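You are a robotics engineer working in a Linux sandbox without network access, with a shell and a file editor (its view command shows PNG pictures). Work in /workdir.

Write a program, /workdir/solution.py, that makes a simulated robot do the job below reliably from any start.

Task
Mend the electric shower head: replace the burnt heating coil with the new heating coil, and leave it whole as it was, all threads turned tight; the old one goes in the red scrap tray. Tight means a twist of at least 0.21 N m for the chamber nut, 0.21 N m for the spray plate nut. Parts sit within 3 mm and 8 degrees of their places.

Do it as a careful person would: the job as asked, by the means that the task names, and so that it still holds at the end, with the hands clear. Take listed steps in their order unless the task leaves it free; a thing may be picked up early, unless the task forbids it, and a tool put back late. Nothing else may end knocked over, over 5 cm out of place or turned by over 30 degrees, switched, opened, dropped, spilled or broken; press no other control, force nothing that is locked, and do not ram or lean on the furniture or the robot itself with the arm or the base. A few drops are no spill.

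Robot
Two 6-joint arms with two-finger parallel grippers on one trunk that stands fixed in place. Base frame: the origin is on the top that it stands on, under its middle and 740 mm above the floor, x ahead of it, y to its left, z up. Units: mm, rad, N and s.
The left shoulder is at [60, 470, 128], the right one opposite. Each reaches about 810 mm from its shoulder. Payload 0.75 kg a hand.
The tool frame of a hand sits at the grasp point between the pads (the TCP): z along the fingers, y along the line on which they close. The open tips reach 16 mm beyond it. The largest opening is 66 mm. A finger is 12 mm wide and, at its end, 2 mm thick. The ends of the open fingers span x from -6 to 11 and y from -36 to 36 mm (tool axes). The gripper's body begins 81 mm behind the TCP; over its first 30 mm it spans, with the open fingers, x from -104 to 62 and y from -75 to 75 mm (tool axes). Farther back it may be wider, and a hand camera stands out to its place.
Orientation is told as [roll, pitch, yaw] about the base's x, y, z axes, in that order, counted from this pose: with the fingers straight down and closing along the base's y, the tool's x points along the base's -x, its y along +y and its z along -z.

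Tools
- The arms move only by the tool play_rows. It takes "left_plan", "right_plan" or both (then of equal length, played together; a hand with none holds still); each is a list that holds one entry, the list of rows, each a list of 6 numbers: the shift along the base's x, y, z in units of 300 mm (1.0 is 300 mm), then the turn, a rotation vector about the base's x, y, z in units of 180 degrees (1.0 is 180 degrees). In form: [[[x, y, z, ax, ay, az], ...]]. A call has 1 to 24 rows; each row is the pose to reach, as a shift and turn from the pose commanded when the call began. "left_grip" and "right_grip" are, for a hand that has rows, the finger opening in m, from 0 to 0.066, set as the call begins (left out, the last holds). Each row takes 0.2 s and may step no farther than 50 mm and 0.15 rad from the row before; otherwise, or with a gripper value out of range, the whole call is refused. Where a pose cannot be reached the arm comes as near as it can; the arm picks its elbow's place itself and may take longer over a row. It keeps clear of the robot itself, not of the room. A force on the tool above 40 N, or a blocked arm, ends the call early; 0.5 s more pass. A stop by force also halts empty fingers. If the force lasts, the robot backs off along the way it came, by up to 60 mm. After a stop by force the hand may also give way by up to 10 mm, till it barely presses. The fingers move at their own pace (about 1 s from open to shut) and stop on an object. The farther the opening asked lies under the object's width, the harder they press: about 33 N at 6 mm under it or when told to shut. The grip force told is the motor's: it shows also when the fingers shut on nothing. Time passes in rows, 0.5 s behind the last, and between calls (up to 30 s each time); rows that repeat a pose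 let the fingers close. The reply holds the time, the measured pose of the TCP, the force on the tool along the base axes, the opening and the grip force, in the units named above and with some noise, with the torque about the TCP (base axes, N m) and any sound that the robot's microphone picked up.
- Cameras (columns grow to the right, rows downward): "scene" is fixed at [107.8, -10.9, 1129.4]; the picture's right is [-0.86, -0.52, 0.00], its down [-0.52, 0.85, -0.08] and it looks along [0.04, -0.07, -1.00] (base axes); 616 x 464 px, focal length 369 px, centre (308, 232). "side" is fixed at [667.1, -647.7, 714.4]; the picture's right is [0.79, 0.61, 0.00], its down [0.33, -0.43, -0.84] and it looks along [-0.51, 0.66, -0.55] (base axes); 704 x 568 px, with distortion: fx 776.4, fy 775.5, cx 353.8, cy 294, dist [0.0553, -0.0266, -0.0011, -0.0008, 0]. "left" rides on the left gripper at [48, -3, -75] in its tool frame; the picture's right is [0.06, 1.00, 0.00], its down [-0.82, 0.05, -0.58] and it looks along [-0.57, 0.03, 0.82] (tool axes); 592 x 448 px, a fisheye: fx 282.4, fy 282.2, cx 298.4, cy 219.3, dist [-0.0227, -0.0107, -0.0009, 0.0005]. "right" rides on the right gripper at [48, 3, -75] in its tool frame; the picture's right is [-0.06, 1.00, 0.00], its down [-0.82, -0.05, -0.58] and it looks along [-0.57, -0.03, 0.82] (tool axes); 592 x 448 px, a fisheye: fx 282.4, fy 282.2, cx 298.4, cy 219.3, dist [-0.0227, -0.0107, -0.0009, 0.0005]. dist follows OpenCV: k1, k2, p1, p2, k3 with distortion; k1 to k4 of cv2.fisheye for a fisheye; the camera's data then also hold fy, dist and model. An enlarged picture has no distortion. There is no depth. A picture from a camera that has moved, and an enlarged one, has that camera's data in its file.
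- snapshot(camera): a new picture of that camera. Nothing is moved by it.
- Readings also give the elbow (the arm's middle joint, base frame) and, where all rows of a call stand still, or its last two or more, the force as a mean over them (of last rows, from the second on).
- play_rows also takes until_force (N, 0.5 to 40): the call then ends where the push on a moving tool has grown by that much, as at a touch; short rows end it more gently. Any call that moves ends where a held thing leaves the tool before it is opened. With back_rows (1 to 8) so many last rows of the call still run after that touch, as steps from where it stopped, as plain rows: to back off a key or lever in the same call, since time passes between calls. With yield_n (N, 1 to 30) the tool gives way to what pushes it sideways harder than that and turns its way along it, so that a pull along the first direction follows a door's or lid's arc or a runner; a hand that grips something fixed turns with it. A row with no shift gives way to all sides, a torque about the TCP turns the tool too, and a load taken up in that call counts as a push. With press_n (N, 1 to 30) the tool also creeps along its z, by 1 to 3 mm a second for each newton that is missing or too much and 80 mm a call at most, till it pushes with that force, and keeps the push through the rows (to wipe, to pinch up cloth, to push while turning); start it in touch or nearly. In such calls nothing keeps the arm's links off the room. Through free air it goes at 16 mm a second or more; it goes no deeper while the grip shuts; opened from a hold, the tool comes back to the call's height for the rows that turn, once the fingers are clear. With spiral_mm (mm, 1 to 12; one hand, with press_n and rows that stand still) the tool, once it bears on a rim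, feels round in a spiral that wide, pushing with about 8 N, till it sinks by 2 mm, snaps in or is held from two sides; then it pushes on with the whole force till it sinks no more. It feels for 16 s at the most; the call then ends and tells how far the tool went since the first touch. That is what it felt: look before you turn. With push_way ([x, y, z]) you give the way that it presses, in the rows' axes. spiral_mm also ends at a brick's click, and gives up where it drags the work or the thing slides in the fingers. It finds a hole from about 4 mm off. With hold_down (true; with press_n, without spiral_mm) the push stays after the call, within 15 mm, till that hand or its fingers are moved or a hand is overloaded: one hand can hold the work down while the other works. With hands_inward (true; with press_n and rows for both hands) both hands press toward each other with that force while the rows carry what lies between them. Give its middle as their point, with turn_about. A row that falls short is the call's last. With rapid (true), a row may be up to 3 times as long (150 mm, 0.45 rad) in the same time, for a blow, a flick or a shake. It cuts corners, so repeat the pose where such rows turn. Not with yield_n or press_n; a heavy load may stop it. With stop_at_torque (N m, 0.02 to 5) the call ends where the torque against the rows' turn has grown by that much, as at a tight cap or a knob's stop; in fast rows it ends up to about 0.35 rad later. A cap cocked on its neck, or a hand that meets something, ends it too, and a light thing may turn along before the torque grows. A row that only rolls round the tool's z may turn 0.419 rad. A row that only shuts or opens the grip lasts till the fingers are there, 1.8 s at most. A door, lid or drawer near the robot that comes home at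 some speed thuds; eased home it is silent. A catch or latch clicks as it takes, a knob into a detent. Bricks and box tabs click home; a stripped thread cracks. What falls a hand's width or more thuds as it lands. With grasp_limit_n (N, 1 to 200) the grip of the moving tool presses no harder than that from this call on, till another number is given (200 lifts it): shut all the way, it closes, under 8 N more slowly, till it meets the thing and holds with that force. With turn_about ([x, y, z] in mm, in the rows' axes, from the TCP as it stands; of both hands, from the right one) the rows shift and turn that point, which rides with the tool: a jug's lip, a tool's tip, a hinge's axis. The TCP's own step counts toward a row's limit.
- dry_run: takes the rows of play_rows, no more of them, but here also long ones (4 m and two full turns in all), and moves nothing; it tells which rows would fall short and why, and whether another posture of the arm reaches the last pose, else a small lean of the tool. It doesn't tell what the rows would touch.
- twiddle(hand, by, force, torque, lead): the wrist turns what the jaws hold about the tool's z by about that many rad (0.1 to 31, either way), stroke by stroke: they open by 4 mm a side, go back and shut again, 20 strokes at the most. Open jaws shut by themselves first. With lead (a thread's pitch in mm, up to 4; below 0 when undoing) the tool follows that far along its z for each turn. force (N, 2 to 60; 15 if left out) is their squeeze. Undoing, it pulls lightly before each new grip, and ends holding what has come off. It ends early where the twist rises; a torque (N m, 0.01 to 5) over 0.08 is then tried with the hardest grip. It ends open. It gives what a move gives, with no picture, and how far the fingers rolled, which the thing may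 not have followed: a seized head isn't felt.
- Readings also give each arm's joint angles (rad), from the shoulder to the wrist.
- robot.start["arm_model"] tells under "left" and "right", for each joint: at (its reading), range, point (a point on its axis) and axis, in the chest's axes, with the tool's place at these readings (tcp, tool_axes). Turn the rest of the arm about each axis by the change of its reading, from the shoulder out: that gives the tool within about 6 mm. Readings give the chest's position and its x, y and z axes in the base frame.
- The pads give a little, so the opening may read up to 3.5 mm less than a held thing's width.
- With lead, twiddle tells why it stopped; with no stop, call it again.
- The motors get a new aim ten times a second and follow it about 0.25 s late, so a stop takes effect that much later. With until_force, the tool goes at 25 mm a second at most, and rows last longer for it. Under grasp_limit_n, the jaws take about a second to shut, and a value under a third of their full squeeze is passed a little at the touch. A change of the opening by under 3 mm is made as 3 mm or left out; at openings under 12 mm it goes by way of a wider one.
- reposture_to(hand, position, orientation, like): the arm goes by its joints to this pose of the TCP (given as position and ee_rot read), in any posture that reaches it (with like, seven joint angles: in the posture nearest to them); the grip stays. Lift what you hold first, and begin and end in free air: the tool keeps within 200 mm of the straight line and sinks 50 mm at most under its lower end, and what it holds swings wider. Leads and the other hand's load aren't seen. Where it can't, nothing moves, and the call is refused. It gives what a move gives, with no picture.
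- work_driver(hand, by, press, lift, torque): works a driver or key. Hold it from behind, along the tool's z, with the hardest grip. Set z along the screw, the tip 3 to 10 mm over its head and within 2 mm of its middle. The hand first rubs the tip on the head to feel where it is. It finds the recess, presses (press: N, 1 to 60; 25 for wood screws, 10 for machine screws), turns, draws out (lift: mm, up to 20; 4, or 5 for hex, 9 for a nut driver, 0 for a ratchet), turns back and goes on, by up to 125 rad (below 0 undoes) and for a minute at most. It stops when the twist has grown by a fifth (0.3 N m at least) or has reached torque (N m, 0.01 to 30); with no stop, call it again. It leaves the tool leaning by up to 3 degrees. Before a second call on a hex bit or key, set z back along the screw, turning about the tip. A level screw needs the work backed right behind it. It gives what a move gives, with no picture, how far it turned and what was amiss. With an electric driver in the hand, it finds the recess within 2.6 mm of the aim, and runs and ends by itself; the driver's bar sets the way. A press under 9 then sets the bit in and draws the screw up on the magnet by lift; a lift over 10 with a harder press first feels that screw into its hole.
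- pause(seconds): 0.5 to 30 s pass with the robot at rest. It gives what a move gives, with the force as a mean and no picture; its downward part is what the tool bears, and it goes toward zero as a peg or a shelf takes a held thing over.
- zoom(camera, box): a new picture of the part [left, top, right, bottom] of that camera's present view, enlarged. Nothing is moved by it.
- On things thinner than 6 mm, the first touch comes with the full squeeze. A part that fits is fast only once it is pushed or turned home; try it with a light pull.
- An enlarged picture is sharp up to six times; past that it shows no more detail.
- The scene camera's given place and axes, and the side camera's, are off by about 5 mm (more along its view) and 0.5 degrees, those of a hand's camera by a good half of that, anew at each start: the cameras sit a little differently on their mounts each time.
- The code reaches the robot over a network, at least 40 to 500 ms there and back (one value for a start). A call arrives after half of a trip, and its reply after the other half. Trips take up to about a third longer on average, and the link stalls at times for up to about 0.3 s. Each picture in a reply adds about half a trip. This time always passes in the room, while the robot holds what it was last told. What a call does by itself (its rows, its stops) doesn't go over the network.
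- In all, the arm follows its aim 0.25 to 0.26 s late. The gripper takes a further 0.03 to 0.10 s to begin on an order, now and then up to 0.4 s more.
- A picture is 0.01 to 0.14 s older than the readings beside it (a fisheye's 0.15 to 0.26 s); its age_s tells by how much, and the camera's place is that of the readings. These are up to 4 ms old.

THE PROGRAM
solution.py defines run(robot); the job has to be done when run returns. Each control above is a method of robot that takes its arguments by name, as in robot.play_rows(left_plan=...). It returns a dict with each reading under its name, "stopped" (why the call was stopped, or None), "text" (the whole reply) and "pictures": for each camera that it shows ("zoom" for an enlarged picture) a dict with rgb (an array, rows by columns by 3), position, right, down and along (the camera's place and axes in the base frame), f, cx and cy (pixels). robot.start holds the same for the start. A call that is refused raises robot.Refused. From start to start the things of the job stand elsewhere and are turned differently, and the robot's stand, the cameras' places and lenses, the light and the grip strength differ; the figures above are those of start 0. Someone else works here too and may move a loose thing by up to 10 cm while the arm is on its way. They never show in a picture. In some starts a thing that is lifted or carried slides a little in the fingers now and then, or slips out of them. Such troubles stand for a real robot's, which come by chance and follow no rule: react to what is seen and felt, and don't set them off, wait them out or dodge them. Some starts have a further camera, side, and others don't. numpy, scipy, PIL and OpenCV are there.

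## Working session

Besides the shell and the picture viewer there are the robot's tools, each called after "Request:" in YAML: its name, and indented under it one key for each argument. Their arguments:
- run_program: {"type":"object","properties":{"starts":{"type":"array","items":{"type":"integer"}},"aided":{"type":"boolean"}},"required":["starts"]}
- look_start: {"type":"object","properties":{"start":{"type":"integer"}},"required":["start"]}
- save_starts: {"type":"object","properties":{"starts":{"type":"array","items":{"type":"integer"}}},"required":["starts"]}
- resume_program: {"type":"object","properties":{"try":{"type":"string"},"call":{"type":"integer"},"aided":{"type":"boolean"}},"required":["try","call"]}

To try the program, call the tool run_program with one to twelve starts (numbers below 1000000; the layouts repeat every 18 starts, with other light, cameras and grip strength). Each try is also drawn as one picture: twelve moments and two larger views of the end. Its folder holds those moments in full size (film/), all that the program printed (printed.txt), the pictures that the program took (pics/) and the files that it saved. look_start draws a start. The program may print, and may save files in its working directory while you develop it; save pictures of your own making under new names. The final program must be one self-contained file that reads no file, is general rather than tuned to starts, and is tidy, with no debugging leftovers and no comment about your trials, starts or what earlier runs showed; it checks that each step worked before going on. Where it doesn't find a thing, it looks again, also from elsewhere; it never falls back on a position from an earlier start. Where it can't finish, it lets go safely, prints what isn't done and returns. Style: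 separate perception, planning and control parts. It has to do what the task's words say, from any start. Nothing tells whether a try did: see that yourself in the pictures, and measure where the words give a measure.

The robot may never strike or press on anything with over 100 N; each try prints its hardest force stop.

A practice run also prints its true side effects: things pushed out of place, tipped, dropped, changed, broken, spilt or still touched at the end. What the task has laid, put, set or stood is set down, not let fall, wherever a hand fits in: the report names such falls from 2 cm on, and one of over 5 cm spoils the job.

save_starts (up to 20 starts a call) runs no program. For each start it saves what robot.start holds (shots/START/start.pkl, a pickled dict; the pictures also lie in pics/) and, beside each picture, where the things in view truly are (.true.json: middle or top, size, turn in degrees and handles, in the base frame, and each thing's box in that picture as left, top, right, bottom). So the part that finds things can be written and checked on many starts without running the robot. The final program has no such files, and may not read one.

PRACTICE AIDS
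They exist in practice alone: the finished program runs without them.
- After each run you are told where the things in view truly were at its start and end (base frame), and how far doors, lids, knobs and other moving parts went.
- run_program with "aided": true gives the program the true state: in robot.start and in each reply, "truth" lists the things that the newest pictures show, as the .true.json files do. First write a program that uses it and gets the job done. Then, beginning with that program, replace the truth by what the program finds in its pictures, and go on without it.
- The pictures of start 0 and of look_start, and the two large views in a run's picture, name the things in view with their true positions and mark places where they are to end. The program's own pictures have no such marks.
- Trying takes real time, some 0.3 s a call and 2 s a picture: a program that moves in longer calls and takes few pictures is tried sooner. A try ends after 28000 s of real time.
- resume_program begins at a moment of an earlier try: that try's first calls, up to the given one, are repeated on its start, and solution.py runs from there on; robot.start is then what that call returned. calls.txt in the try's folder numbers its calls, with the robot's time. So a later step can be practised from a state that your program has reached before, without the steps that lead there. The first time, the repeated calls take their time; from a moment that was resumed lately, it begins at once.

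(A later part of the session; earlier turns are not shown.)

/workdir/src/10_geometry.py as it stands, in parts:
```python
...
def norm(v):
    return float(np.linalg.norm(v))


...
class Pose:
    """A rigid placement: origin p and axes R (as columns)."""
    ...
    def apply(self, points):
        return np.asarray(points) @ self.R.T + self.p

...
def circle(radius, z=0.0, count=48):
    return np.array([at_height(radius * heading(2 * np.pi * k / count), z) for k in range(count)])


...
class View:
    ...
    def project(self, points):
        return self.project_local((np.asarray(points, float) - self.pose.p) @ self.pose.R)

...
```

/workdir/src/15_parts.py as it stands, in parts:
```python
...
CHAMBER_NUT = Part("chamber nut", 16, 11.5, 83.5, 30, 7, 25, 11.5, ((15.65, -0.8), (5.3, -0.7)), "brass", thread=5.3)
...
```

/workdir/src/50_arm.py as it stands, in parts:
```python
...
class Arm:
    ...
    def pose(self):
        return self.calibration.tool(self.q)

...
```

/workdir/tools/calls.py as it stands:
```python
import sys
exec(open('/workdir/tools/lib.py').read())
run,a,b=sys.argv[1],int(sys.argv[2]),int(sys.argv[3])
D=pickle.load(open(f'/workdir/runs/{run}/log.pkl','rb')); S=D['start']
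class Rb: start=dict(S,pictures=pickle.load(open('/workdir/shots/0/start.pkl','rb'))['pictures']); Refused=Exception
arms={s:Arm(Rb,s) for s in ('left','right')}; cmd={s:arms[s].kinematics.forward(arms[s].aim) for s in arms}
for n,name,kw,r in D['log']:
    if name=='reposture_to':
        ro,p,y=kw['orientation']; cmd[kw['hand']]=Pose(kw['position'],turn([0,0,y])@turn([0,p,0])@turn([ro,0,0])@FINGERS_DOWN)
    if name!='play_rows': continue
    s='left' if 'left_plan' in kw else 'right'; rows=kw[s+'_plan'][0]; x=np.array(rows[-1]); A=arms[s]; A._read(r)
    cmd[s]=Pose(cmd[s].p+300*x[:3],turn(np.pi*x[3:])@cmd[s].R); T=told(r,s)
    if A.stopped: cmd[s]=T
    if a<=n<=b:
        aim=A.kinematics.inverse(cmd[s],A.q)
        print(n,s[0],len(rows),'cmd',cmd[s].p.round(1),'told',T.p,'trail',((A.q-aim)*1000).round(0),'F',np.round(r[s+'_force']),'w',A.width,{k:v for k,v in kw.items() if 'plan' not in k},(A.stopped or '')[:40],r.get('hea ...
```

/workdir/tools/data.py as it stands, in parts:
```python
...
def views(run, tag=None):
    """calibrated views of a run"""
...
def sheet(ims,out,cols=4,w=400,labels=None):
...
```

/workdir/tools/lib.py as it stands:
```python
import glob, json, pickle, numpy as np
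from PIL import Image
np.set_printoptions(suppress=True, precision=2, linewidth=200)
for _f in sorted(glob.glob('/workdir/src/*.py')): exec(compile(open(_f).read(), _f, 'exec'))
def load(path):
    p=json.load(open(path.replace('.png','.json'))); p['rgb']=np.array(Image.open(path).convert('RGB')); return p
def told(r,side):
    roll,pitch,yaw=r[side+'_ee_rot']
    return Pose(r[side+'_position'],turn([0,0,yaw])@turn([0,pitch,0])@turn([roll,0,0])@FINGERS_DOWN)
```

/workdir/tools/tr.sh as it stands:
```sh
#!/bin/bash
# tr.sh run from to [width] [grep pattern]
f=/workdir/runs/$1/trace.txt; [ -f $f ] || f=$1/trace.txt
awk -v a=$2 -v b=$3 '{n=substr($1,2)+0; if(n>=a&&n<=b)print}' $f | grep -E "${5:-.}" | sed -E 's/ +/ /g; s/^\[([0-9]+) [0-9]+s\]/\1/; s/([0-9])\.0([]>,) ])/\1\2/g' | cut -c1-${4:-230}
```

View /workdir/v/a.png

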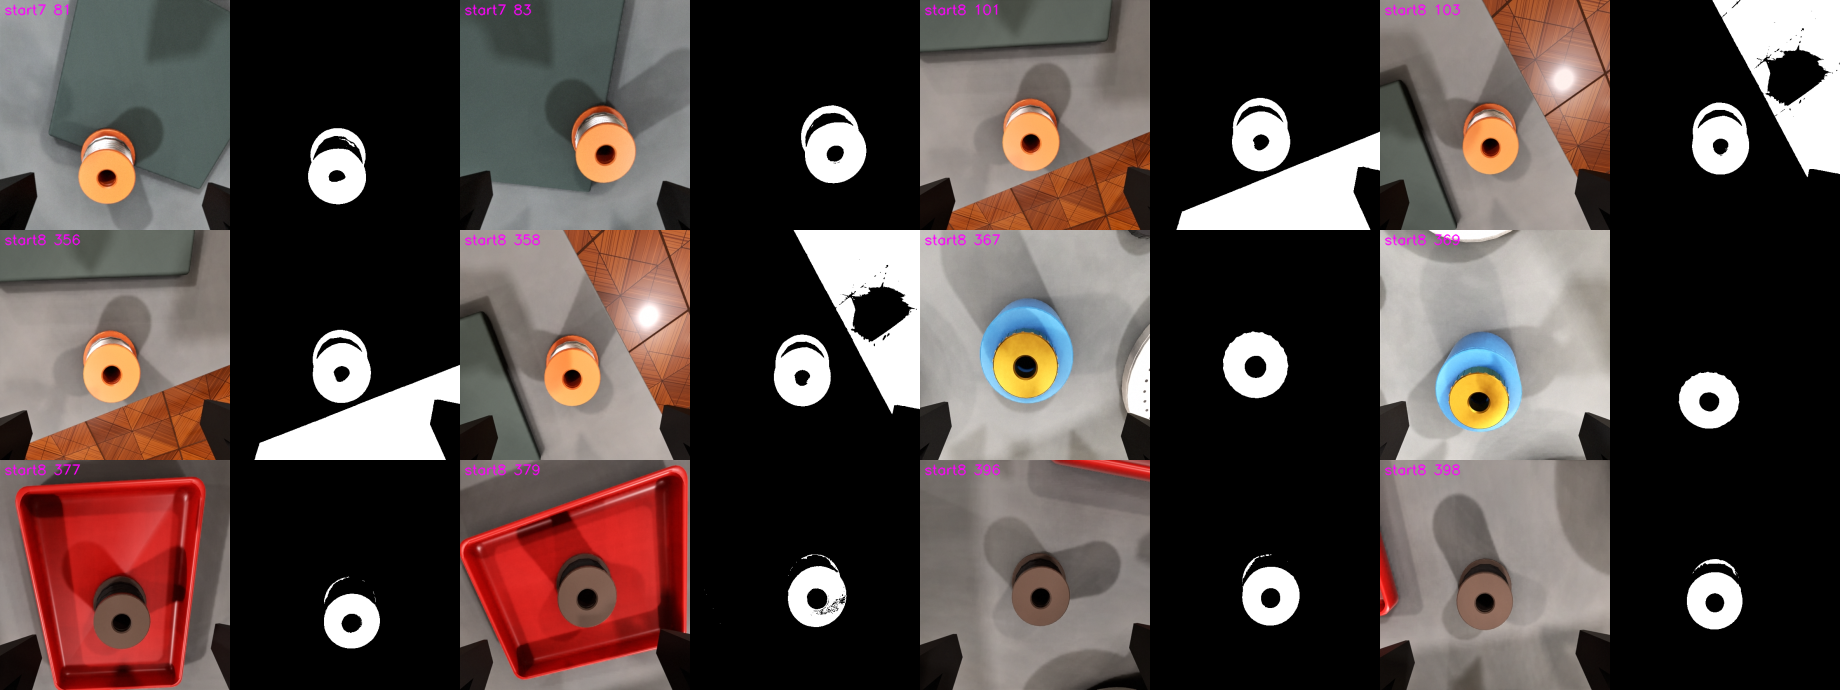

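```bash
cd /workdir && cat > tools/t_events.py <<'E'
import sys,pickle,numpy as np
for run in sys.argv[1:]:
    D=pickle.load(open(f'/workdir/runs/{run}/log.pkl','rb')); last={t['name']:(0,t) for t in D['start'].get('truth',[])}; tcp=[]; out=[]
    for n,name,kw,r in D['log']:
        for s in ('left','right'):
            if s+'_position' in r and r[s+'_width']<60: tcp.append((n,np.array(r[s+'_position'])))
        for t in r.get('truth') or []:
            if 'centre' not in t: continue
            if t['name'] in last:
                m,o=last[t['name']]; d=np.array(t['centre'])-o['centre']
                near=any(k>=m-1 and np.hypot(*(p-o['centre'])[:2])<45 for k,p in tcp[-400:])
                if (np.linalg.norm(d)>6 or abs(t['tilt']-o['tilt'])>10) and not near: out.append(f"{m}-{n} {t['name']} {o['centre']}->{t['centre']} tilt {t['tilt']}")
            last[t['name']]=(n,t)
    print(run,*out,sep='\n    ')
E
python3 tools/t_events.py $(cd runs; ls -d 028* 026*); echo; echo "in-hand sightings: found - guess"; for r in runs/028*; do grep -h " 7 4 0.01)" $r/trace.txt | python3 -c "
import sys,re,numpy as np
o=[]
for l in sys.stdin:
    m=re.findall(r'<([-\d.]+) ([-\d.]+) ([-\d.]+) y\S+ t([\d.]+)>',l)
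    if len(m)<2: o.append('NONE'); continue
    a,b=np.array(m[:2],float); o.append('%.0f/%.0f/t%.0f'%(np.hypot(*(b-a)[:2]),b[2]-a[2],b[3]))
print('$r',*o)"; done
```

```text
026_start0
026_start1
026_start13
026_start14
026_start17
    103-104 shower head leaflet [-189.0, -48.0, 133.0]->[-191.0, -72.0, 133.0] tilt 0
    105-106 shower head leaflet [-190.0, -73.0, 133.0]->[-190.0, -83.0, 133.0] tilt 0
026_start2
026_start3
026_start34
026_start4
026_start6
026_start8
026_start9
028_start10
028_start11
028_start12
028_start15
    249-249 cover nut [243.0, 465.0, -349.0]->[243.0, 525.0, -349.0] tilt 0
    249-250 cover nut [243.0, 525.0, -349.0]->[243.0, 465.0, -349.0] tilt 0
    250-250 cover nut [243.0, 465.0, -349.0]->[243.0, 525.0, -349.0] tilt 0
    250-382 cover nut [243.0, 525.0, -349.0]->[243.0, 465.0, -349.0] tilt 0
    382-382 cover nut [243.0, 465.0, -349.0]->[243.0, 525.0, -349.0] tilt 0
    382-383 cover nut [243.0, 525.0, -349.0]->[243.0, 465.0, -349.0] tilt 0
    383-383 cover nut [243.0, 465.0, -349.0]->[243.0, 525.0, -349.0] tilt 0
    383-384 cover nut [243.0, 525.0, -349.0]->[243.0, 465.0, -349.0] tilt 0
    384-384 cover nut [243.0, 465.0, -349.0]->[243.0, 525.0, -349.0] tilt 0
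    384-385 cover nut [243.0, 525.0, -349.0]->[243.0, 465.0, -349.0] tilt 0
    385-385 cover nut [243.0, 465.0, -349.0]->[243.0, 525.0, -349.0] tilt 0
    385-386 cover nut [243.0, 525.0, -349.0]->[243.0, 465.0, -349.0] tilt 0
    386-386 cover nut [243.0, 465.0, -349.0]->[243.0, 525.0, -349.0] tilt 0
    386-387 cover nut [243.0, 525.0, -349.0]->[243.0, 465.0, -349.0] tilt 0
028_start16
    147-147 cover nut [243.0, 405.0, -349.0]->[243.0, 465.0, -349.0] tilt 0
    147-148 cover nut [243.0, 465.0, -349.0]->[243.0, 405.0, -349.0] tilt 0
    148-148 cover nut [243.0, 405.0, -349.0]->[243.0, 465.0, -349.0] tilt 0
    148-164 cover nut [243.0, 465.0, -349.0]->[243.0, 405.0, -349.0] tilt 0
    185-185 cover nut [243.0, 405.0, -349.0]->[243.0, 465.0, -349.0] tilt 0
    185-186 cover nut [243.0, 465.0, -349.0]->[243.0, 405.0, -349.0] tilt 0
    186-186 cover nut [243.0, 405.0, -349.0]->[243.0, 465.0, -349.0] tilt 0
    186-187 cover nut [243.0, 465.0, -349.0]->[243.0, 405.0, -349.0] tilt 0
    187-187 cover nut [243.0, 405.0, -349.0]->[243.0, 465.0, -349.0] tilt 0
    187-256 cover nut [243.0, 465.0, -349.0]->[243.0, 405.0, -349.0] tilt 0
    257-257 cover nut [243.0, 405.0, -349.0]->[243.0, 465.0, -349.0] tilt 0
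    257-258 cover nut [243.0, 465.0, -349.0]->[243.0, 405.0, -349.0] tilt 0
    258-258 cover nut [243.0, 405.0, -349.0]->[243.0, 465.0, -349.0] tilt 0
    258-393 cover nut [243.0, 465.0, -349.0]->[243.0, 405.0, -349.0] tilt 0
    393-393 cover nut [243.0, 405.0, -349.0]->[243.0, 465.0, -349.0] tilt 0
    393-394 cover nut [243.0, 465.0, -349.0]->[243.0, 405.0, -349.0] tilt 0
    394-394 cover nut [243.0, 405.0, -349.0]->[243.0, 465.0, -349.0] tilt 0
    394-395 cover nut [243.0, 465.0, -349.0]->[243.0, 405.0, -349.0] tilt 0
    395-395 cover nut [243.0, 405.0, -349.0]->[243.0, 465.0, -349.0] tilt 0
    395-396 cover nut [243.0, 465.0, -349.0]->[243.0, 405.0, -349.0] tilt 0
    396-396 cover nut [243.0, 405.0, -349.0]->[243.0, 465.0, -349.0] tilt 0
    396-397 cover nut [243.0, 465.0, -349.0]->[243.0, 405.0, -349.0] tilt 0
    397-397 cover nut [243.0, 405.0, -349.0]->[243.0, 465.0, -349.0] tilt 0
    397-398 cover nut [243.0, 465.0, -349.0]->[243.0, 405.0, -349.0] tilt 0
    565-565 cover nut [243.0, 405.0, -349.0]->[243.0, 465.0, -349.0] tilt 0
    565-566 cover nut [243.0, 465.0, -349.0]->[243.0, 405.0, -349.0] tilt 0
    566-566 cover nut [243.0, 405.0, -349.0]->[243.0, 465.0, -349.0] tilt 0
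    566-566 cover nut [243.0, 465.0, -349.0]->[243.0, 525.0, -349.0] tilt 0
    566-567 cover nut [243.0, 525.0, -349.0]->[243.0, 405.0, -349.0] tilt 0
    567-567 cover nut [243.0, 405.0, -349.0]->[243.0, 465.0, -349.0] tilt 0
    567-567 cover nut [243.0, 465.0, -349.0]->[243.0, 525.0, -349.0] tilt 0
    567-568 cover nut [243.0, 525.0, -349.0]->[243.0, 405.0, -349.0] tilt 0
    568-568 cover nut [243.0, 405.0, -349.0]->[243.0, 465.0, -349.0] tilt 0
    604-605 spray plate [228.0, 224.0, 13.0]->[201.0, 166.0, 13.0] tilt 0
    568-648 cover nut [243.0, 465.0, -349.0]->[243.0, 405.0, -349.0] tilt 0
    648-648 cover nut [243.0, 405.0, -349.0]->[243.0, 465.0, -349.0] tilt 0
    648-649 cover nut [243.0, 465.0, -349.0]->[243.0, 405.0, -349.0] tilt 0
    649-649 cover nut [243.0, 405.0, -349.0]->[243.0, 465.0, -349.0] tilt 0
    649-650 cover nut [243.0, 465.0, -349.0]->[243.0, 405.0, -349.0] tilt 0
    650-650 cover nut [243.0, 405.0, -349.0]->[243.0, 465.0, -349.0] tilt 0
    650-651 cover nut [243.0, 465.0, -349.0]->[243.0, 405.0, -349.0] tilt 0
    651-651 cover nut [243.0, 405.0, -349.0]->[243.0, 465.0, -349.0] tilt 0
    651-652 cover nut [243.0, 465.0, -349.0]->[243.0, 405.0, -349.0] tilt 0
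    652-652 cover nut [243.0, 405.0, -349.0]->[243.0, 465.0, -349.0] tilt 0
    652-653 cover nut [243.0, 465.0, -349.0]->[243.0, 405.0, -349.0] tilt 0
028_start18
028_start2
028_start22
028_start35
028_start5
028_start7
028_start8

in-hand sightings: found - guess
runs/028_start10 1/-1/t1 1/1/t1 1/-1/t1 1/0/t0 1/0/t0 2/-1/t0
runs/028_start11 2/-2/t1 0/-1/t2 1/2/t1 0/-0/t2 0/-0/t2 0/-0/t1 2/-2/t1
runs/028_start12 1/-3/t2 2/-0/t1 1/2/t1 0/0/t0 1/0/t0 1/-2/t0
runs/028_start15 1/-2/t1 1/0/t1 2/2/t0 1/1/t1 1/0/t1 0/-1/t1
runs/028_start16 2/-3/t2 1/-0/t2 1/-2/t1 0/1/t0 1/0/t3 1/-0/t0 1/-2/t1
runs/028_start18 1/-0/t1 1/-1/t1 1/-1/t1 1/1/t0 1/-0/t1 1/-3/t0
runs/028_start2
runs/028_start22 2/1/t1 2/-2/t1 0/0/t0 0/0/t1 0/-0/t1 1/-0/t0 0/-1/t1
runs/028_start35
runs/028_start5 0/-2/t2 1/-0/t1 1/2/t2 1/-0/t1 0/0/t1 1/-1/t1
runs/028_start7 1/-1/t1 1/-0/t1 1/0/t1 0/-0/t0 1/0/t0 1/-2/t0
runs/028_start8 3/-1/t0 1/-0/t1
```

```bash
cd /workdir && for r in runs/028*; do echo "$r pecks $(grep -c 'peck from' $r/trace.txt) thread_on $(grep -c '>thread_on' $r/trace.txt) strokes $(grep -c 'stroke ' $r/trace.txt) carries $(grep -c '>carry_head' $r/trace.txt) tipmiss $(grep find_tip $r/trace.txt | grep -vc ' = ') | $(grep -h 'turns_tight(' $r/trace.txt | sed -E 's/.*= (True|False) ([^{]*).*/\1 \2;/' | tr -d '\n')"; done | cut -c1-420; grep -h "reach(" runs/028*/trace.txt | sed -E 's/.*miss \[(.*)\].*/\1/' | awk '{r=sqrt($1*$1+$2*$2); n++; if(r>1.6||$3>2.1||$3<-2.1) printf "%.1f/%.1f ", r, $3} END {print n}'
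```

```text
runs/028_start10 pecks 9 thread_on 6 strokes 30 carries 2 tipmiss 6 | True 3 -1 -0 4 6 7 19 32 38 -10;True -1 -2 1 0 20 23 24 26 36 -17;
runs/028_start11 pecks 10 thread_on 7 strokes 31 carries 2 tipmiss 6 | False 1 3 6 3 2 4 4 10 5 11 6 3 8 8 6 8 6 11 6 5 5 5 4 4 7 5 2 7 2 4 4 8 8 -1;False 3 1 4 3 6 5 3 2 2 3 2 5 4 2 2 5 3 5 4 4 5 -1 8 3 8 5 2 9 8 6 6 9 6 3;True 3 4 7 3 28 19 16 4 19 36 48 6;True 2 -2 -0 5 21 26 18 11 28 30 35 -27;
runs/028_start12 pecks 9 thread_on 6 strokes 31 carries 2 tipmiss 7 | True 0 -2 5 4 20 8 23 41 -12;True 1 0 3 3 22 18 24 27 28 32 31 -9;
runs/028_start15 pecks 9 thread_on 6 strokes 30 carries 2 tipmiss 6 | False -1 1 3 2 10 7 5 12 6 7 2 7 9 4 7 5 2 1 2 6 6 -2 5 5 7 8 0 12 8 6 4 8 10 5;True 3 2 3 -1 27 20 16 -6 14 36 45 -1;True 1 2 4 2 17 27 32 35 -29;
runs/028_start16 pecks 10 thread_on 7 strokes 30 carries 2 tipmiss 6 | False 1 -1 -0 -3 8 4 2 2 7 6 0 4 4 -0 2 3 4 5 -0 5 5 6 5 10 6 8 6 4 6 8 8 4 4 3;True -0 -4 -1 -1 19 1 16 26 29 49 -24;True 2 0 -0 -2 20 22 27 28 32 -30;
runs/028_start18 pecks 9 thread_on 6 strokes 31 carries 2 tipmiss 7 | True 0 2 5 -1 26 24 3 7 26 36 -21;True 5 3 -2 3 30 35 34 -12;
runs/028_start2 pecks 0 thread_on 0 strokes 0 carries 1 tipmiss 1 | 
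runs/028_start22 pecks 10 thread_on 7 strokes 32 carries 2 tipmiss 7 | False -2 5 -1 1 -1 17 26 28 22 8 -5 3 13 19 24 -1 -0 -2 -1 -1 -0 5 -3 1 3 -1 4 1 1 -1 2 9 -0 6;True -2 5 -5 1 13 22 31 41 11;False -3 -1 1 0 20 26 4 -0 -0 3 -2 2 -1 -3 8 3 1 -1 -1 4 1 1 2 -1 0 2 1 3 2 3 -2 1 -3 3;True 0 -0 4 2 27 29 37 -13;
runs/028_start35 pecks 0 thread_on 0 strokes 0 carries 1 tipmiss 1 | 
runs/028_start5 pecks 9 thread_on 6 strokes 31 carries 2 tipmiss 7 | True 0 -4 3 -2 15 29 38 2;True 0 -0 1 -1 25 27 27 28 32 -10;
runs/028_start7 pecks 9 thread_on 6 strokes 31 carries 2 tipmiss 7 | False 2 4 4 5 1 8 6 10 4 10 7 4 9 7 5 7 4 2 4 3 2 7 6 12 2 9 5 7 8 3 7 1 10 1;True 1 3 0 3 34 40 18;True 3 3 4 2 18 23 25 26 26 29 29 32 19 21 29 37 -15;
runs/028_start8 pecks 4 thread_on 2 strokes 15 carries 1 tipmiss 2 | 
328.0/0.0 365.0/0.0 520.0/0.0 639.0/0.0 704.0/0.0 799.0/0.0 852.0/0.0 1124.0/0.0 1170.0/0.0 1211.0/0.0 161.0/0.0 161.0/0.0 363.0/0.0 402.0/0.0 570.0/0.0 695.0/0.0 759.0/0.0 855.0/0.0 905.0/0.0 1390.0/0.0 1426.0/0.0 1470.0/0.0 1511.0/0.0 295.0/0.0 328.0/0.0 480.0/0.0 591.0/0.0 650.0/0.0 733.0/0.0 775.0/0.0 1035.0/0.0 1071.0/0.0 1111.0/0.0 321.0/0.0 356.0/0.0 2.2/-3.1 532.0/0.0 655.0/0.0 724.0/0.0 824.0/0.0 879.0/0.0 1234.0/0.0 1285.0/0.0 1330.0/0.0 1.8/0.6 343.0/0.0 378.0/0.0 561.0/0.0 691.0/0.0 760.0/0.0 866.0/0.0 921.0/0.0 1185.0/0.0 1220.0/0.0 1293.0/0.0 1339.0/0.0 337.0/0.0 375.0/0.0 524.0/0.0 642.0/0.0 717.0/0.0 813.0/0.0 867.0/0.0 1143.0/0.0 1191.0/0.0 1233.0/0.0 2.5/2.5 145.0/0.0 145.0/0.0 145.0/0.0 145.0/0.0 145.0/0.0 170.0/0.0 170.0/0.0 170.0/0.0 170.0/0.0 170.0/0.0 193.0/0.0 193.0/0.0 193.0/0.0 193.0/0.0 193.0/0.0 218.0/0.0 218.0/0.0 218.0/0.0 218.0/0.0 218.0/0.0 141.0/0.0 141.0/0.0 323.0/0.0 362.0/0.0 508.0/0.0 618.0/0.0 679.0/0.0 769.0/0.0 817.0/0.0 1116.0/0.0 1143.0/0.0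 1180.0/0.0 1222.0/0.0 133.0/0.0 133.0/0.0 304.0/0.0 338.0/0.0 511.0/0.0 632.0/0.0 694.0/0.0 783.0/0.0 839.0/0.0 1115.0/0.0 1160.0/0.0 1200.0/0.0 2.9/0.2 291.0/0.0 326.0/0.0 478.0/0.0 593.0/0.0 673.0/0.0 766.0/0.0 815.0/0.0 1051.0/0.0 1096.0/0.0 1138.0/0.0 1.8/0.8 167.0/0.0 167.0/0.0 167.0/0.0 398.0/0.0 441.0/0.0 653.0/0.0 778.0/0.0 880.0/0.0 880.0/0.0 930.0/0.0 1042.0/0.0 1100.0/0.0 1262.0/0.0 1332.0/0.0 396
```

```bash
cd /workdir && cat > tools/t_tight.py <<'E'
import sys,pickle,re,numpy as np
for run in sys.argv[1:]:
    D=pickle.load(open(f'/workdir/runs/{run}/log.pkl','rb')); T=open(f'/workdir/runs/{run}/trace.txt').read()
    L={n:(name,kw,r) for n,name,kw,r in D['log']}
    def rel(n,nut):
        t={t['name']:t for t in L[n][2].get('truth') or []}
        return (t[nut]['yaw']-t['shower head body']['yaw']+180)%360-180 if nut in t and 'shower head body' in t else None
    first={}
    for n in L:
        for nut in ('chamber nut','spray plate nut'):
            if nut not in first and rel(n,nut) is not None: first[nut]=rel(n,nut)
    for m in re.finditer(r'\[(\d+) \d+s\] turns_tight\((.*?) \[.*= (True|False)',T):
        e=int(m[1]); nut=m[2]; b=e
        while 'stop_at_torque' not in L[b][1]: b-=1
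        s='left' if 'left_plan' in L[b][1] else 'right'
        print(run,nut,m[3],'orig',first[nut],'|',*['%s:%d'%(rel(n,nut),100*L[n][2][s+'_ft_torque'][2]*-1) for n in [b,*range(max(b+1,e-11),e+1)] if s+'_ft_torque' in L[n][2]])
E
python3 tools/t_tight.py $(cd runs; ls -d 028*) | grep True | cut -c5-230; tools/tr.sh 026_start17 84 125 200
```

```text
start10 chamber nut True orig 0.0 | 105.0:19 105.0:-3 105.0:1 105.0:0 105.0:-4 105.0:-4 105.0:-4 105.0:-6 105.0:-6 105.0:-18 105.0:-32 105.0:-38 105.0:10
start10 spray plate nut True orig 0.0 | 84.0:17 85.0:1 85.0:2 85.0:-1 85.0:-1 84.0:1 84.0:-3 82.0:-20 81.0:-23 78.0:-23 76.0:-25 73.0:-36 73.0:17
start11 chamber nut True orig 0.0 | 105.0:11 105.0:-7 105.0:-3 105.0:-9 105.0:-8 105.0:-28 105.0:-19 105.0:-16 105.0:-4 105.0:-19 105.0:-37 104.0:-48 104.0:-7
start11 spray plate nut True orig 0.0 | 73.0:17 73.0:0 73.0:-5 73.0:-2 73.0:0 72.0:-20 70.0:-26 69.0:-18 69.0:-11 69.0:-28 67.0:-30 65.0:-35 65.0:27
start12 chamber nut True orig 0.0 | 109.0:17 109.0:-5 109.0:0 109.0:2 109.0:-5 109.0:-4 109.0:-9 109.0:-9 109.0:-20 109.0:-8 109.0:-24 109.0:-41 109.0:12
start12 spray plate nut True orig 0.0 | 87.0:12 87.0:-3 87.0:-3 87.0:2 87.0:3 87.0:-21 83.0:-19 80.0:-25 78.0:-27 75.0:-28 72.0:-32 69.0:-32 69.0:9
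start15 chamber nut True orig 0.0 | 104.0:20 104.0:-4 104.0:0 104.0:0 104.0:5 104.0:-28 104.0:-22 103.0:-17 103.0:4 104.0:-16 104.0:-38 104.0:-44 104.0:-1
start15 spray plate nut True orig 0.0 | 77.0:26 77.0:3 77.0:0 77.0:-1 77.0:-3 77.0:-1 77.0:-6 77.0:-8 77.0:-19 77.0:-27 74.0:-32 73.0:-36 73.0:28
start16 chamber nut True orig 0.0 | 113.0:51 113.0:3 113.0:0 113.0:1 113.0:1 113.0:6 113.0:-20 113.0:-1 113.0:-16 113.0:-26 113.0:-28 113.0:-50 113.0:23
start16 spray plate nut True orig 0.0 | 115.0:21 115.0:-1 115.0:-1 115.0:0 115.0:1 115.0:3 115.0:2 114.0:-18 113.0:-21 111.0:-27 109.0:-28 107.0:-32 107.0:31
start18 chamber nut True orig 0.0 | 120.0:24 120.0:-2 120.0:-5 120.0:1 120.0:-7 120.0:-2 121.0:-26 121.0:-24 121.0:-2 120.0:-7 120.0:-26 120.0:-36 120.0:21
start18 spray plate nut True orig 0.0 | 76.0:25 76.0:4 76.0:0 76.0:-5 76.0:-3 76.0:2 76.0:-4 77.0:-3 77.0:0 76.0:-30 74.0:-35 71.0:-33 71.0:11
start22 chamber nut True orig 0.0 | 117.0:-1 117.0:-1 117.0:2 117.0:-5 117.0:5 117.0:-1 116.0:1 116.0:2 114.0:-13 112.0:-22 109.0:-31 108.0:-41 107.0:-11
start22 spray plate nut True orig 0.0 | 90.0:24 90.0:0 90.0:-3 90.0:0 90.0:0 90.0:-4 90.0:-2 90.0:-6 90.0:-5 89.0:-27 87.0:-28 84.0:-37 84.0:13
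start5 chamber nut True orig 0.0 | 117.0:14 117.0:3 117.0:3 117.0:0 117.0:4 117.0:-3 117.0:2 117.0:-5 117.0:-4 116.0:-15 114.0:-28 111.0:-38 111.0:-2
start5 spray plate nut True orig 0.0 | 87.0:16 87.0:0 87.0:0 87.0:-1 87.0:1 87.0:2 87.0:4 85.0:-25 83.0:-27 80.0:-27 77.0:-27 75.0:-32 75.0:11
start7 chamber nut True orig 0.0 | 126.0:11 126.0:0 126.0:1 126.0:-1 126.0:-3 126.0:0 126.0:-3 126.0:-24 126.0:-21 126.0:-20 126.0:-34 127.0:-41 126.0:-18
start7 spray plate nut True orig 0.0 | 85.0:13 82.0:-23 79.0:-25 77.0:-26 74.0:-26 71.0:-28 69.0:-28 69.0:-32 69.0:-19 69.0:-21 69.0:-28 66.0:-37 66.0:15
85 fit_coil((view,view) [170.2 165.2 20]) = <151.3 158 15.6 y-63 t93.4> {new 165 170 -7-42 y132 t93}
85 free_spot(L 19 [168.2 168.7 16.8] ..) = [-62 172 0]
88 reach(L <165.5 166.9 19.6 y32 t0>) miss [0 0.5 -0.4]
90 clasp(L 33.5 20) L@<164.7 168.4 18.4 y32 t0.2> w28 {body 193 -8 0-128 y106 t0}
95 let_go(L) L@<-61.2 172.7 19.9 y-22 t0.4> w66
96 let_go(R) R@<300.7 -470.2 321.1 y-180 t0.1> w66
103 fit_coil((view,view) [-59.8 169.3 19.2]) = <-77.9 180.1 15.3 y76 t92.9> {new -63 173 -7-42 y78 t93}
103 free_spot(L 19 [-59.2 172.8 16.2] ..) = [-62 172 0]
107 reach(L <-62.2 174 19.1 y159 t135.3>) miss [0.8 -0.2 0.5]
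109 clasp(L 33.5 20) L@<-62.6 173.9 19.5 y159 t135.1> w30 {body 193 -8 0-128 y106 t0}
114 let_go(L) L@<-62 171.6 25.1 y158 t143.1> w66
115 let_go(R) R@<300.7 -470.2 321.1 y-180 t0.1> w66
122 fit_coil((view,view) [-64.5 173.1 22.7]) = <-67.8 174.1 39.6 y-0 t0.4> {new -71 174 0-40 y-3 t0}
122 ===== 3 take off the spray plate nut
122 let_go(R) R@<300.7 -470.2 321.1 y-180 t0.1> w66
125 find_part(view spray plate <195.9 -9.1 116 y0 t0> 25) = <195.8 -10.2 116 y16 t0.2> {plate 193 -8 90-116 y16 t0}
```

```bash
cd /workdir && cat > /tmp/x.py <<'E'
exec(open('/workdir/tools/data.py').read())
def draw(v,part,pose,col=(0,255,0)):
    im=v.rgb.copy()
    P=np.vstack([circle(r,z,60) for r,z in part.edges])
    for p in v.project(pose.apply(P)): cv2.circle(im,tuple((p*16).round().astype(int)),16,col,-1,cv2.LINE_AA,4)
    return im
V={v.n:v for v in views('028_start8')}
C=[(274,[155.2,-10.6,17.1]),(492,[170.4,-5.5,10.2]),(494,[166.3,-12.5,1.8]),(535,[-86.4,-47.6,17.6])]
sheet([draw(V[n],CHAMBER_NUT,Pose(p)) for n,p in C],'v/a.png',4,440,[str(n) for n,_ in C])
E
python3 /tmp/x.py; python3 tools/calls.py 028_start8 246 252 | cut -c1-220
```

```text
246 l 5 cmd [164.9   4.8 112.6] told [166.1   6.5  96.7] trail [ 3. 36. -4.  1.  8. -1.] F [  3. -11.   0.] w 43.6 {}  
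247 l 5 cmd [168.    3.  118.5] told [166.3   6.7 100.2] trail [-2. 31. 12.  2.  1.  4.] F [-1.  1. -4.] w 43.6 {}  
248 l 5 cmd [168.8   6.8 113.9] told [167.3   7.1  99.1] trail [-4. 36. -9.  2. 11.  5.] F [  1. -12.   0.] w 43.6 {}  
249 l 1 cmd [168.8   6.8 113.9] told [166.8   7.1  99.5] trail [-3. 32. -3. -2.  5. -2.] F [ 0. -8.  0.] w 31.2 {'grasp_limit_n': 25.0, 'left_grip': 0.0}  
250 l 2 cmd [168.8   6.8 113.9] told [166.8   7.2  99.6] trail [-3. 32. -3. -2.  5. -2.] F [ 1. -6.  0.] w 31.2 {}  
251 l 9 cmd [166.5   6.8 119.1] told [166.5   6.8 119.1] trail [0. 0. 0. 0. 0. 0.] F [-0. -2.  2.] w 5.3 {} stopped in row 6 (left hand): the held t 
252 l 1 cmd [166.5   6.8 119.1] told [167.3   7.  119. ] trail [ 0. -0.  0.  3. -0. -1.] F [-1. -1.  1.] w 66.0 {'left_grip': 0.066}  
```

View /workdir/v/a.png

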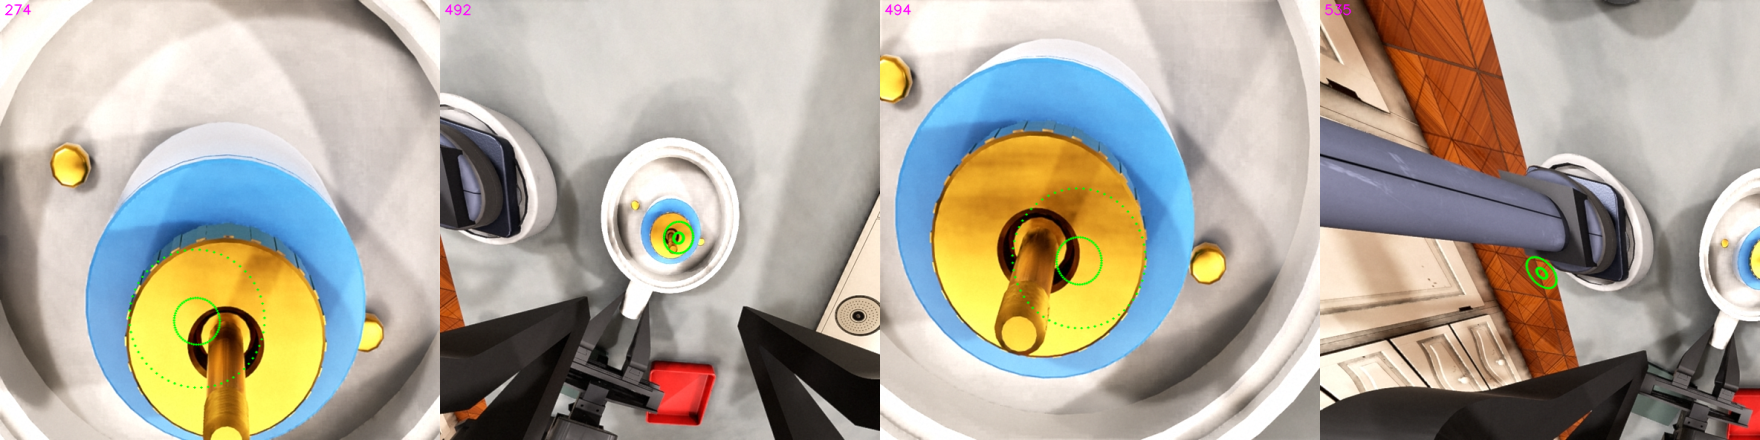

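```bash
cd /workdir; wc -l src/*; cat src/10_geometry* src/15_parts*
```

```text
  262 src/10_geometry.py
   50 src/15_parts.py
  307 src/20_perception.py
   41 src/30_calibration.py
  159 src/40_planning.py
  342 src/50_arm.py
  213 src/60_lookout.py
  408 src/70_repair.py
 1782 total
from contextlib import suppress
from dataclasses import dataclass
from functools import partial

import cv2
import numpy as np
from scipy import ndimage, signal
from scipy.optimize import least_squares
from scipy.spatial import cKDTree

# =============================================================================
# Geometry (mm, rad; base frame unless told otherwise)
# =============================================================================

UP = np.array([0.0, 0.0, 1.0])
FINGERS_DOWN = np.diag([-1.0, 1.0, -1.0])


class Trouble(Exception):
    """A step has failed in a way that its caller has to deal with."""


def require(condition, complaint):
    if not condition:
        raise Trouble(complaint)


def norm(v):
    return float(np.linalg.norm(v))


def radii(points):
    return np.hypot(points[..., 0], points[..., 1])


def unit(v):
    return np.asarray(v, float) / max(norm(v), 1e-12)


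def wrap(angle, period=2 * np.pi):
    return (angle + period / 2) % period - period / 2


def at_height(xy, z):
    return np.array([xy[0], xy[1], z], float)


def heading(angle):
    return np.array([np.cos(angle), np.sin(angle), 0.0])


def bearing(v):
    return float(np.arctan2(v[1], v[0]))


def turn(vector):
    """Rotation matrix of a rotation vector."""
    return cv2.Rodrigues(np.array(vector, float))[0]


def turn_vector(matrix):
    """Rotation vector of a rotation matrix."""
    skew = np.array([matrix[2, 1] - matrix[1, 2], matrix[0, 2] - matrix[2, 0], matrix[1, 0] - matrix[0, 1]]) / 2
    angle = np.arctan2(norm(skew), (np.trace(matrix) - 1) / 2)
    return unit(skew) * angle if angle < 3 else cv2.Rodrigues(matrix)[0].ravel()


def turn_onto(a, b):
    """The least rotation that takes direction a to direction b."""
    return turn(unit(np.cross(a, b)) * angle_between(a, b))


def angle_between(a, b):
    return float(np.arctan2(norm(np.cross(a, b)), np.dot(a, b)))


def orthonormal(matrix):
    u, _, v = np.linalg.svd(np.array(matrix, float))
    return u @ v


class Pose:
    """A rigid placement: origin p and axes R (as columns)."""

    def __init__(self, p, R=np.eye(3)):
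        self.p, self.R = np.array(p, float), np.array(R, float)

    def __mul__(self, other):
        return Pose(self.R @ other.p + self.p, self.R @ other.R)

    def inverse(self):
        return Pose(-self.R.T @ self.p, self.R.T)

    def apply(self, points):
        return np.asarray(points) @ self.R.T + self.p

    def shifted(self, shift):
        return Pose(self.p + shift, self.R)

    def varied(self, change):
        """Shifted by the first three numbers, and turned in place by the rotation vector that follows."""
        return Pose(self.p + change[:3], turn([*change[3:], 0][:3]) @ self.R)

    def towards(self, other, share):
        swing = turn_vector(other.R @ self.R.T)
        return Pose(self.p + share * (other.p - self.p), turn(share * swing) @ self.R)

    @property
    def axis(self):
        return self.R[:, 2]

    @property
    def tilt(self):
        return angle_between(self.axis, UP)

    @property
    def yaw(self):
        return bearing(self.R[:, 0])


def upright(point, z, yaw=0.0):
    return Pose(at_height(point, z), turn(UP * yaw))


def circle(radius, z=0.0, count=48):
    return np.array([at_height(radius * heading(2 * np.pi * k / count), z) for k in range(count)])


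def tool_axes(yaw, pitch=0.0, roll=0.0):
    """Tool axes: turned by yaw from fingers-down, fingers raised forward by pitch, rolled about them."""
    return turn(UP * yaw) @ turn([0, -pitch, 0]) @ FINGERS_DOWN @ turn(UP * roll)


class Kinematics:
    """The joint chain of one arm. In both arms, the first and last joint count anticlockwise from above."""

    JOINTS = [0, 1, 3, 4, 5, 6]

    def __init__(self, model, chest):
        self.home = Pose(np.array(model["tcp"]) + chest, orthonormal(model["tool_axes"]).T)
        self.points = np.array(model["point"])[self.JOINTS] + chest
        axes = np.array([unit(a) for a in np.array(model["axis"])[self.JOINTS]])
        forearm = self.points[4] - self.points[3]
        self.signs = np.sign([axes[0] @ UP, 1, 1, axes[3] @ forearm, 1, -axes[5] @ self.home.axis])
        self.axes = axes * self.signs[:, None]
        self.zero = self.angles(model["at"])
        self.limits = np.sort(np.array(model["range"])[self.JOINTS] * self.signs[:, None])

    def angles(self, told):
        """The six joint angles among the seven that the robot tells."""
        return np.array(told)[self.JOINTS] * self.signs

    def chain(self, q):
        """The tool's pose, and each joint's point and axis."""
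        R, t = np.eye(3), np.zeros(3)
        points, axes = np.empty((6, 3)), np.empty((6, 3))
        for i in range(6):
            points[i], axes[i] = R @ self.points[i] + t, R @ self.axes[i]
            R = R @ turn(self.axes[i] * (q[i] - self.zero[i]))
            t = points[i] - R @ self.points[i]
        return Pose(t, R) * self.home, points, axes

    def forward(self, q):
        return self.chain(q)[0]

    def jacobian(self, q):
        pose, points, axes = self.chain(q)
        return pose, np.vstack([np.cross(axes, pose.p - points).T, axes.T])

    def inverse(self, goal, seed):
        """Joint angles near the seed that give the pose, or None."""
        q = np.array(seed, float)
        weights = np.array([1, 1, 1, 300, 300, 300.0])
        for _ in range(60):
            pose, jacobian = self.jacobian(q)
            error = np.r_[goal.p - pose.p, turn_vector(goal.R @ pose.R.T)] * weights
            if np.abs(error).max() < 1e-3:
                return q
            jacobian = jacobian * weights[:, None]
            step = np.linalg.solve(jacobian.T @ jacobian + np.eye(6), jacobian.T @ error)
            q += step / max(1.0, np.abs(step).max() / 0.4)
            q[2] = max(q[2], 0.2)
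        return None

    def allows(self, q, margin=0.06):
        """Whether the joints are within their ranges and the elbow is clearly bent."""
        return (q is not None and q[2] > 0.25 + margin
                and bool(np.all((q > self.limits[:, 0] + margin) & (q < self.limits[:, 1] - margin))))


class View:
    """A picture with its lens and the camera's pose (x right, y down, z along the view)."""

    def __init__(self, picture):
        self.rgb = np.ascontiguousarray(picture["rgb"], np.uint8)
        self.pose = Pose(picture["position"], orthonormal([picture["right"], picture["down"], picture["along"]]).T)
        self.focal = np.array([picture["f"], picture.get("fy", picture["f"])], float)
        self.centre = np.array([picture["cx"], picture["cy"]], float) - 0.5
        self.model = picture.get("model")
        self.dist = np.array(picture.get("dist", []), float)
        self.size = np.array(self.rgb.shape[1::-1])

    def _fisheye_gain(self, theta):
        return 1 + sum(k * theta ** (2 * i + 2) for i, k in enumerate(self.dist))

    def project_local(self, points):
        points = np.asarray(points, float)
        if self.model == "fisheye":
            radius = np.hypot(points[..., :1], points[..., 1:2]) + 1e-12
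            theta = np.arctan2(radius, points[..., 2:])
            flat = points[..., :2] * theta * self._fisheye_gain(np.minimum(theta, 1.4)) / radius
        else:
            flat = points[..., :2] / np.maximum(points[..., 2:], 1e-3)
            if self.dist.size:
                square = np.minimum((flat ** 2).sum(-1, keepdims=True), 1.0)
                flat = flat * (1 + self.dist[0] * square + self.dist[1] * square ** 2)
        return flat * self.focal + self.centre

    def project(self, points):
        return self.project_local((np.asarray(points, float) - self.pose.p) @ self.pose.R)

    def rays(self, pixels):
        flat = (np.asarray(pixels, float) - self.centre) / self.focal
        radius = np.linalg.norm(flat, axis=-1, keepdims=True) + 1e-12
        if self.model == "fisheye":
            theta = radius
            for _ in range(6):
                theta = radius / self._fisheye_gain(theta)
        else:
            gain = 1 + self.dist[0] * radius ** 2 + self.dist[1] * radius ** 4 if self.dist.size else 1
            theta = np.arctan(radius / gain)
        return np.concatenate([flat * np.sin(theta) / radius, np.cos(theta)], -1) @ self.pose.R.T

    def on_plane(self, rays, plane, z=0.0):
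        """Where rays meet the level z of a pose, in that pose's axes."""
        origin, rays = plane.inverse().apply(self.pose.p), rays @ plane.R
        return origin + rays * (z - origin[2]) / np.minimum(rays[..., 2:], -1e-3)

    def levelled(self, point, z):
        """The point at height z that is seen in line with this one."""
        return self.on_plane(point - self.pose.p, Pose(np.zeros(3)), z)

    def sample(self, image, points):
        """An image of this view at a table of points; zero outside the picture."""
        pixels = self.project(points).astype(np.float32)
        return cv2.remap(image, pixels[..., 0], pixels[..., 1], cv2.INTER_LINEAR)

    def shows(self, pixels, margin=2):
        return np.all((pixels >= margin) & (pixels <= self.size - 1 - margin), axis=-1)

    def scale_at(self, point):
        """Pixels per mm at a point."""
        ray = np.asarray(point) - self.pose.p
        across = unit(np.cross(ray, self.pose.R[:, 1]))
        return norm(self.project(point + across) - self.project(point))

    def box_round(self, centre, radius):
        """The part of the picture that holds a ball, as zoom takes it."""
        pixel, half = self.project(centre), radius * self.scale_at(centre)
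        low = np.clip(pixel - half, 0, self.size - 20)
        high = np.clip(pixel + half, low + 19, self.size - 1)
        return [float(v) for v in (*low, *high)]


# =============================================================================
# The shower head. A part's pose is that of the middle of its top face, with z up.
# =============================================================================

@dataclass(frozen=True)
class Holes:
    """Rings of holes in a face that lies some way under a part's top."""
    rings: tuple
    counts: tuple
    width: float
    under_top: float

    @property
    def points(self):
        return np.vstack([circle(radius, -self.under_top, count) for radius, count in zip(self.rings, self.counts)])


@dataclass(frozen=True)
class Part:
    name: str
    radius: float  # at its widest
    height: float
    top: float  # height of its top in the whole head
    width: float = 0.0  # between the fingers
    hold: float = 0.0  # the TCP's height over its top
    squeeze: float = 20.0
    mouth: float = 0.0  # how far under its top the stud enters
    edges: tuple = ()  # radius and height of each circle that is seen from above
    colour: str = ""
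    holes: Holes = None
    thread: float = 0.0  # how far a nut travels on its thread, at 1 mm a turn


BODY = Part("body", 60, 52, 52, edges=((60.1, 0),))
OLD_COIL = Part("burnt coil", 19, 40, 65, 32, 7, 20, 40, ((16.9, -0.8),), "brown")
NEW_COIL = Part("new coil", 19, 40, 65, 32, 7, 20, 40, ((16.9, -0.8), (5.5, -1)), "orange")
CHAMBER = Part("chamber", 25, 50, 72, 48, 2, 20, 7, ((24.4, -1.4), (5.5, -1)), "blue")
CHAMBER_NUT = Part("chamber nut", 16, 11.5, 83.5, 30, 7, 25, 11.5, ((15.65, -0.8), (5.3, -0.7)), "brass", thread=5.3)
BOWL = Part("spreader bowl", 55, 55, 101, 27, 6.5, 25, 15, holes=Holes((34.0,), (12,), 9, 13))
PLATE = Part("spray plate", 55, 26, 116, 38, 7.5, 25, 15, holes=Holes((27.05, 35.33, 43.65), (20, 28, 36), 2.2, 11))
PLATE_NUT = Part("spray plate nut", 15, 14, 130, 28, 5, 25, 14, ((14.65, -0.8), (3.4, -0.7)), "black", thread=6)
COVERS = (PLATE_NUT, PLATE, BOWL, CHAMBER_NUT, CHAMBER)  # in the order that they come off

COIL_FLANGES = np.vstack([circle(radius, z, 32) for radius, z in ((16.7, -0.3), (16.7, -4), (19, -36), (19, -39.7))])
STUD_TIP, STUD_STEP, STUD_WIDTH = 128.0, 83.0, 6.0
STUD_END = np.vstack([circle(2.1, -0.5, 24), circle(3, -2.2, 24), circle(3, -8, 24)])
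PIPE_HEIGHT, PIPE_RADIUS, PIPE_END = 30.0, 13.0, 106.0
TRAY_HEIGHT, TRAY_FLOOR = 25.0, 4.0
```

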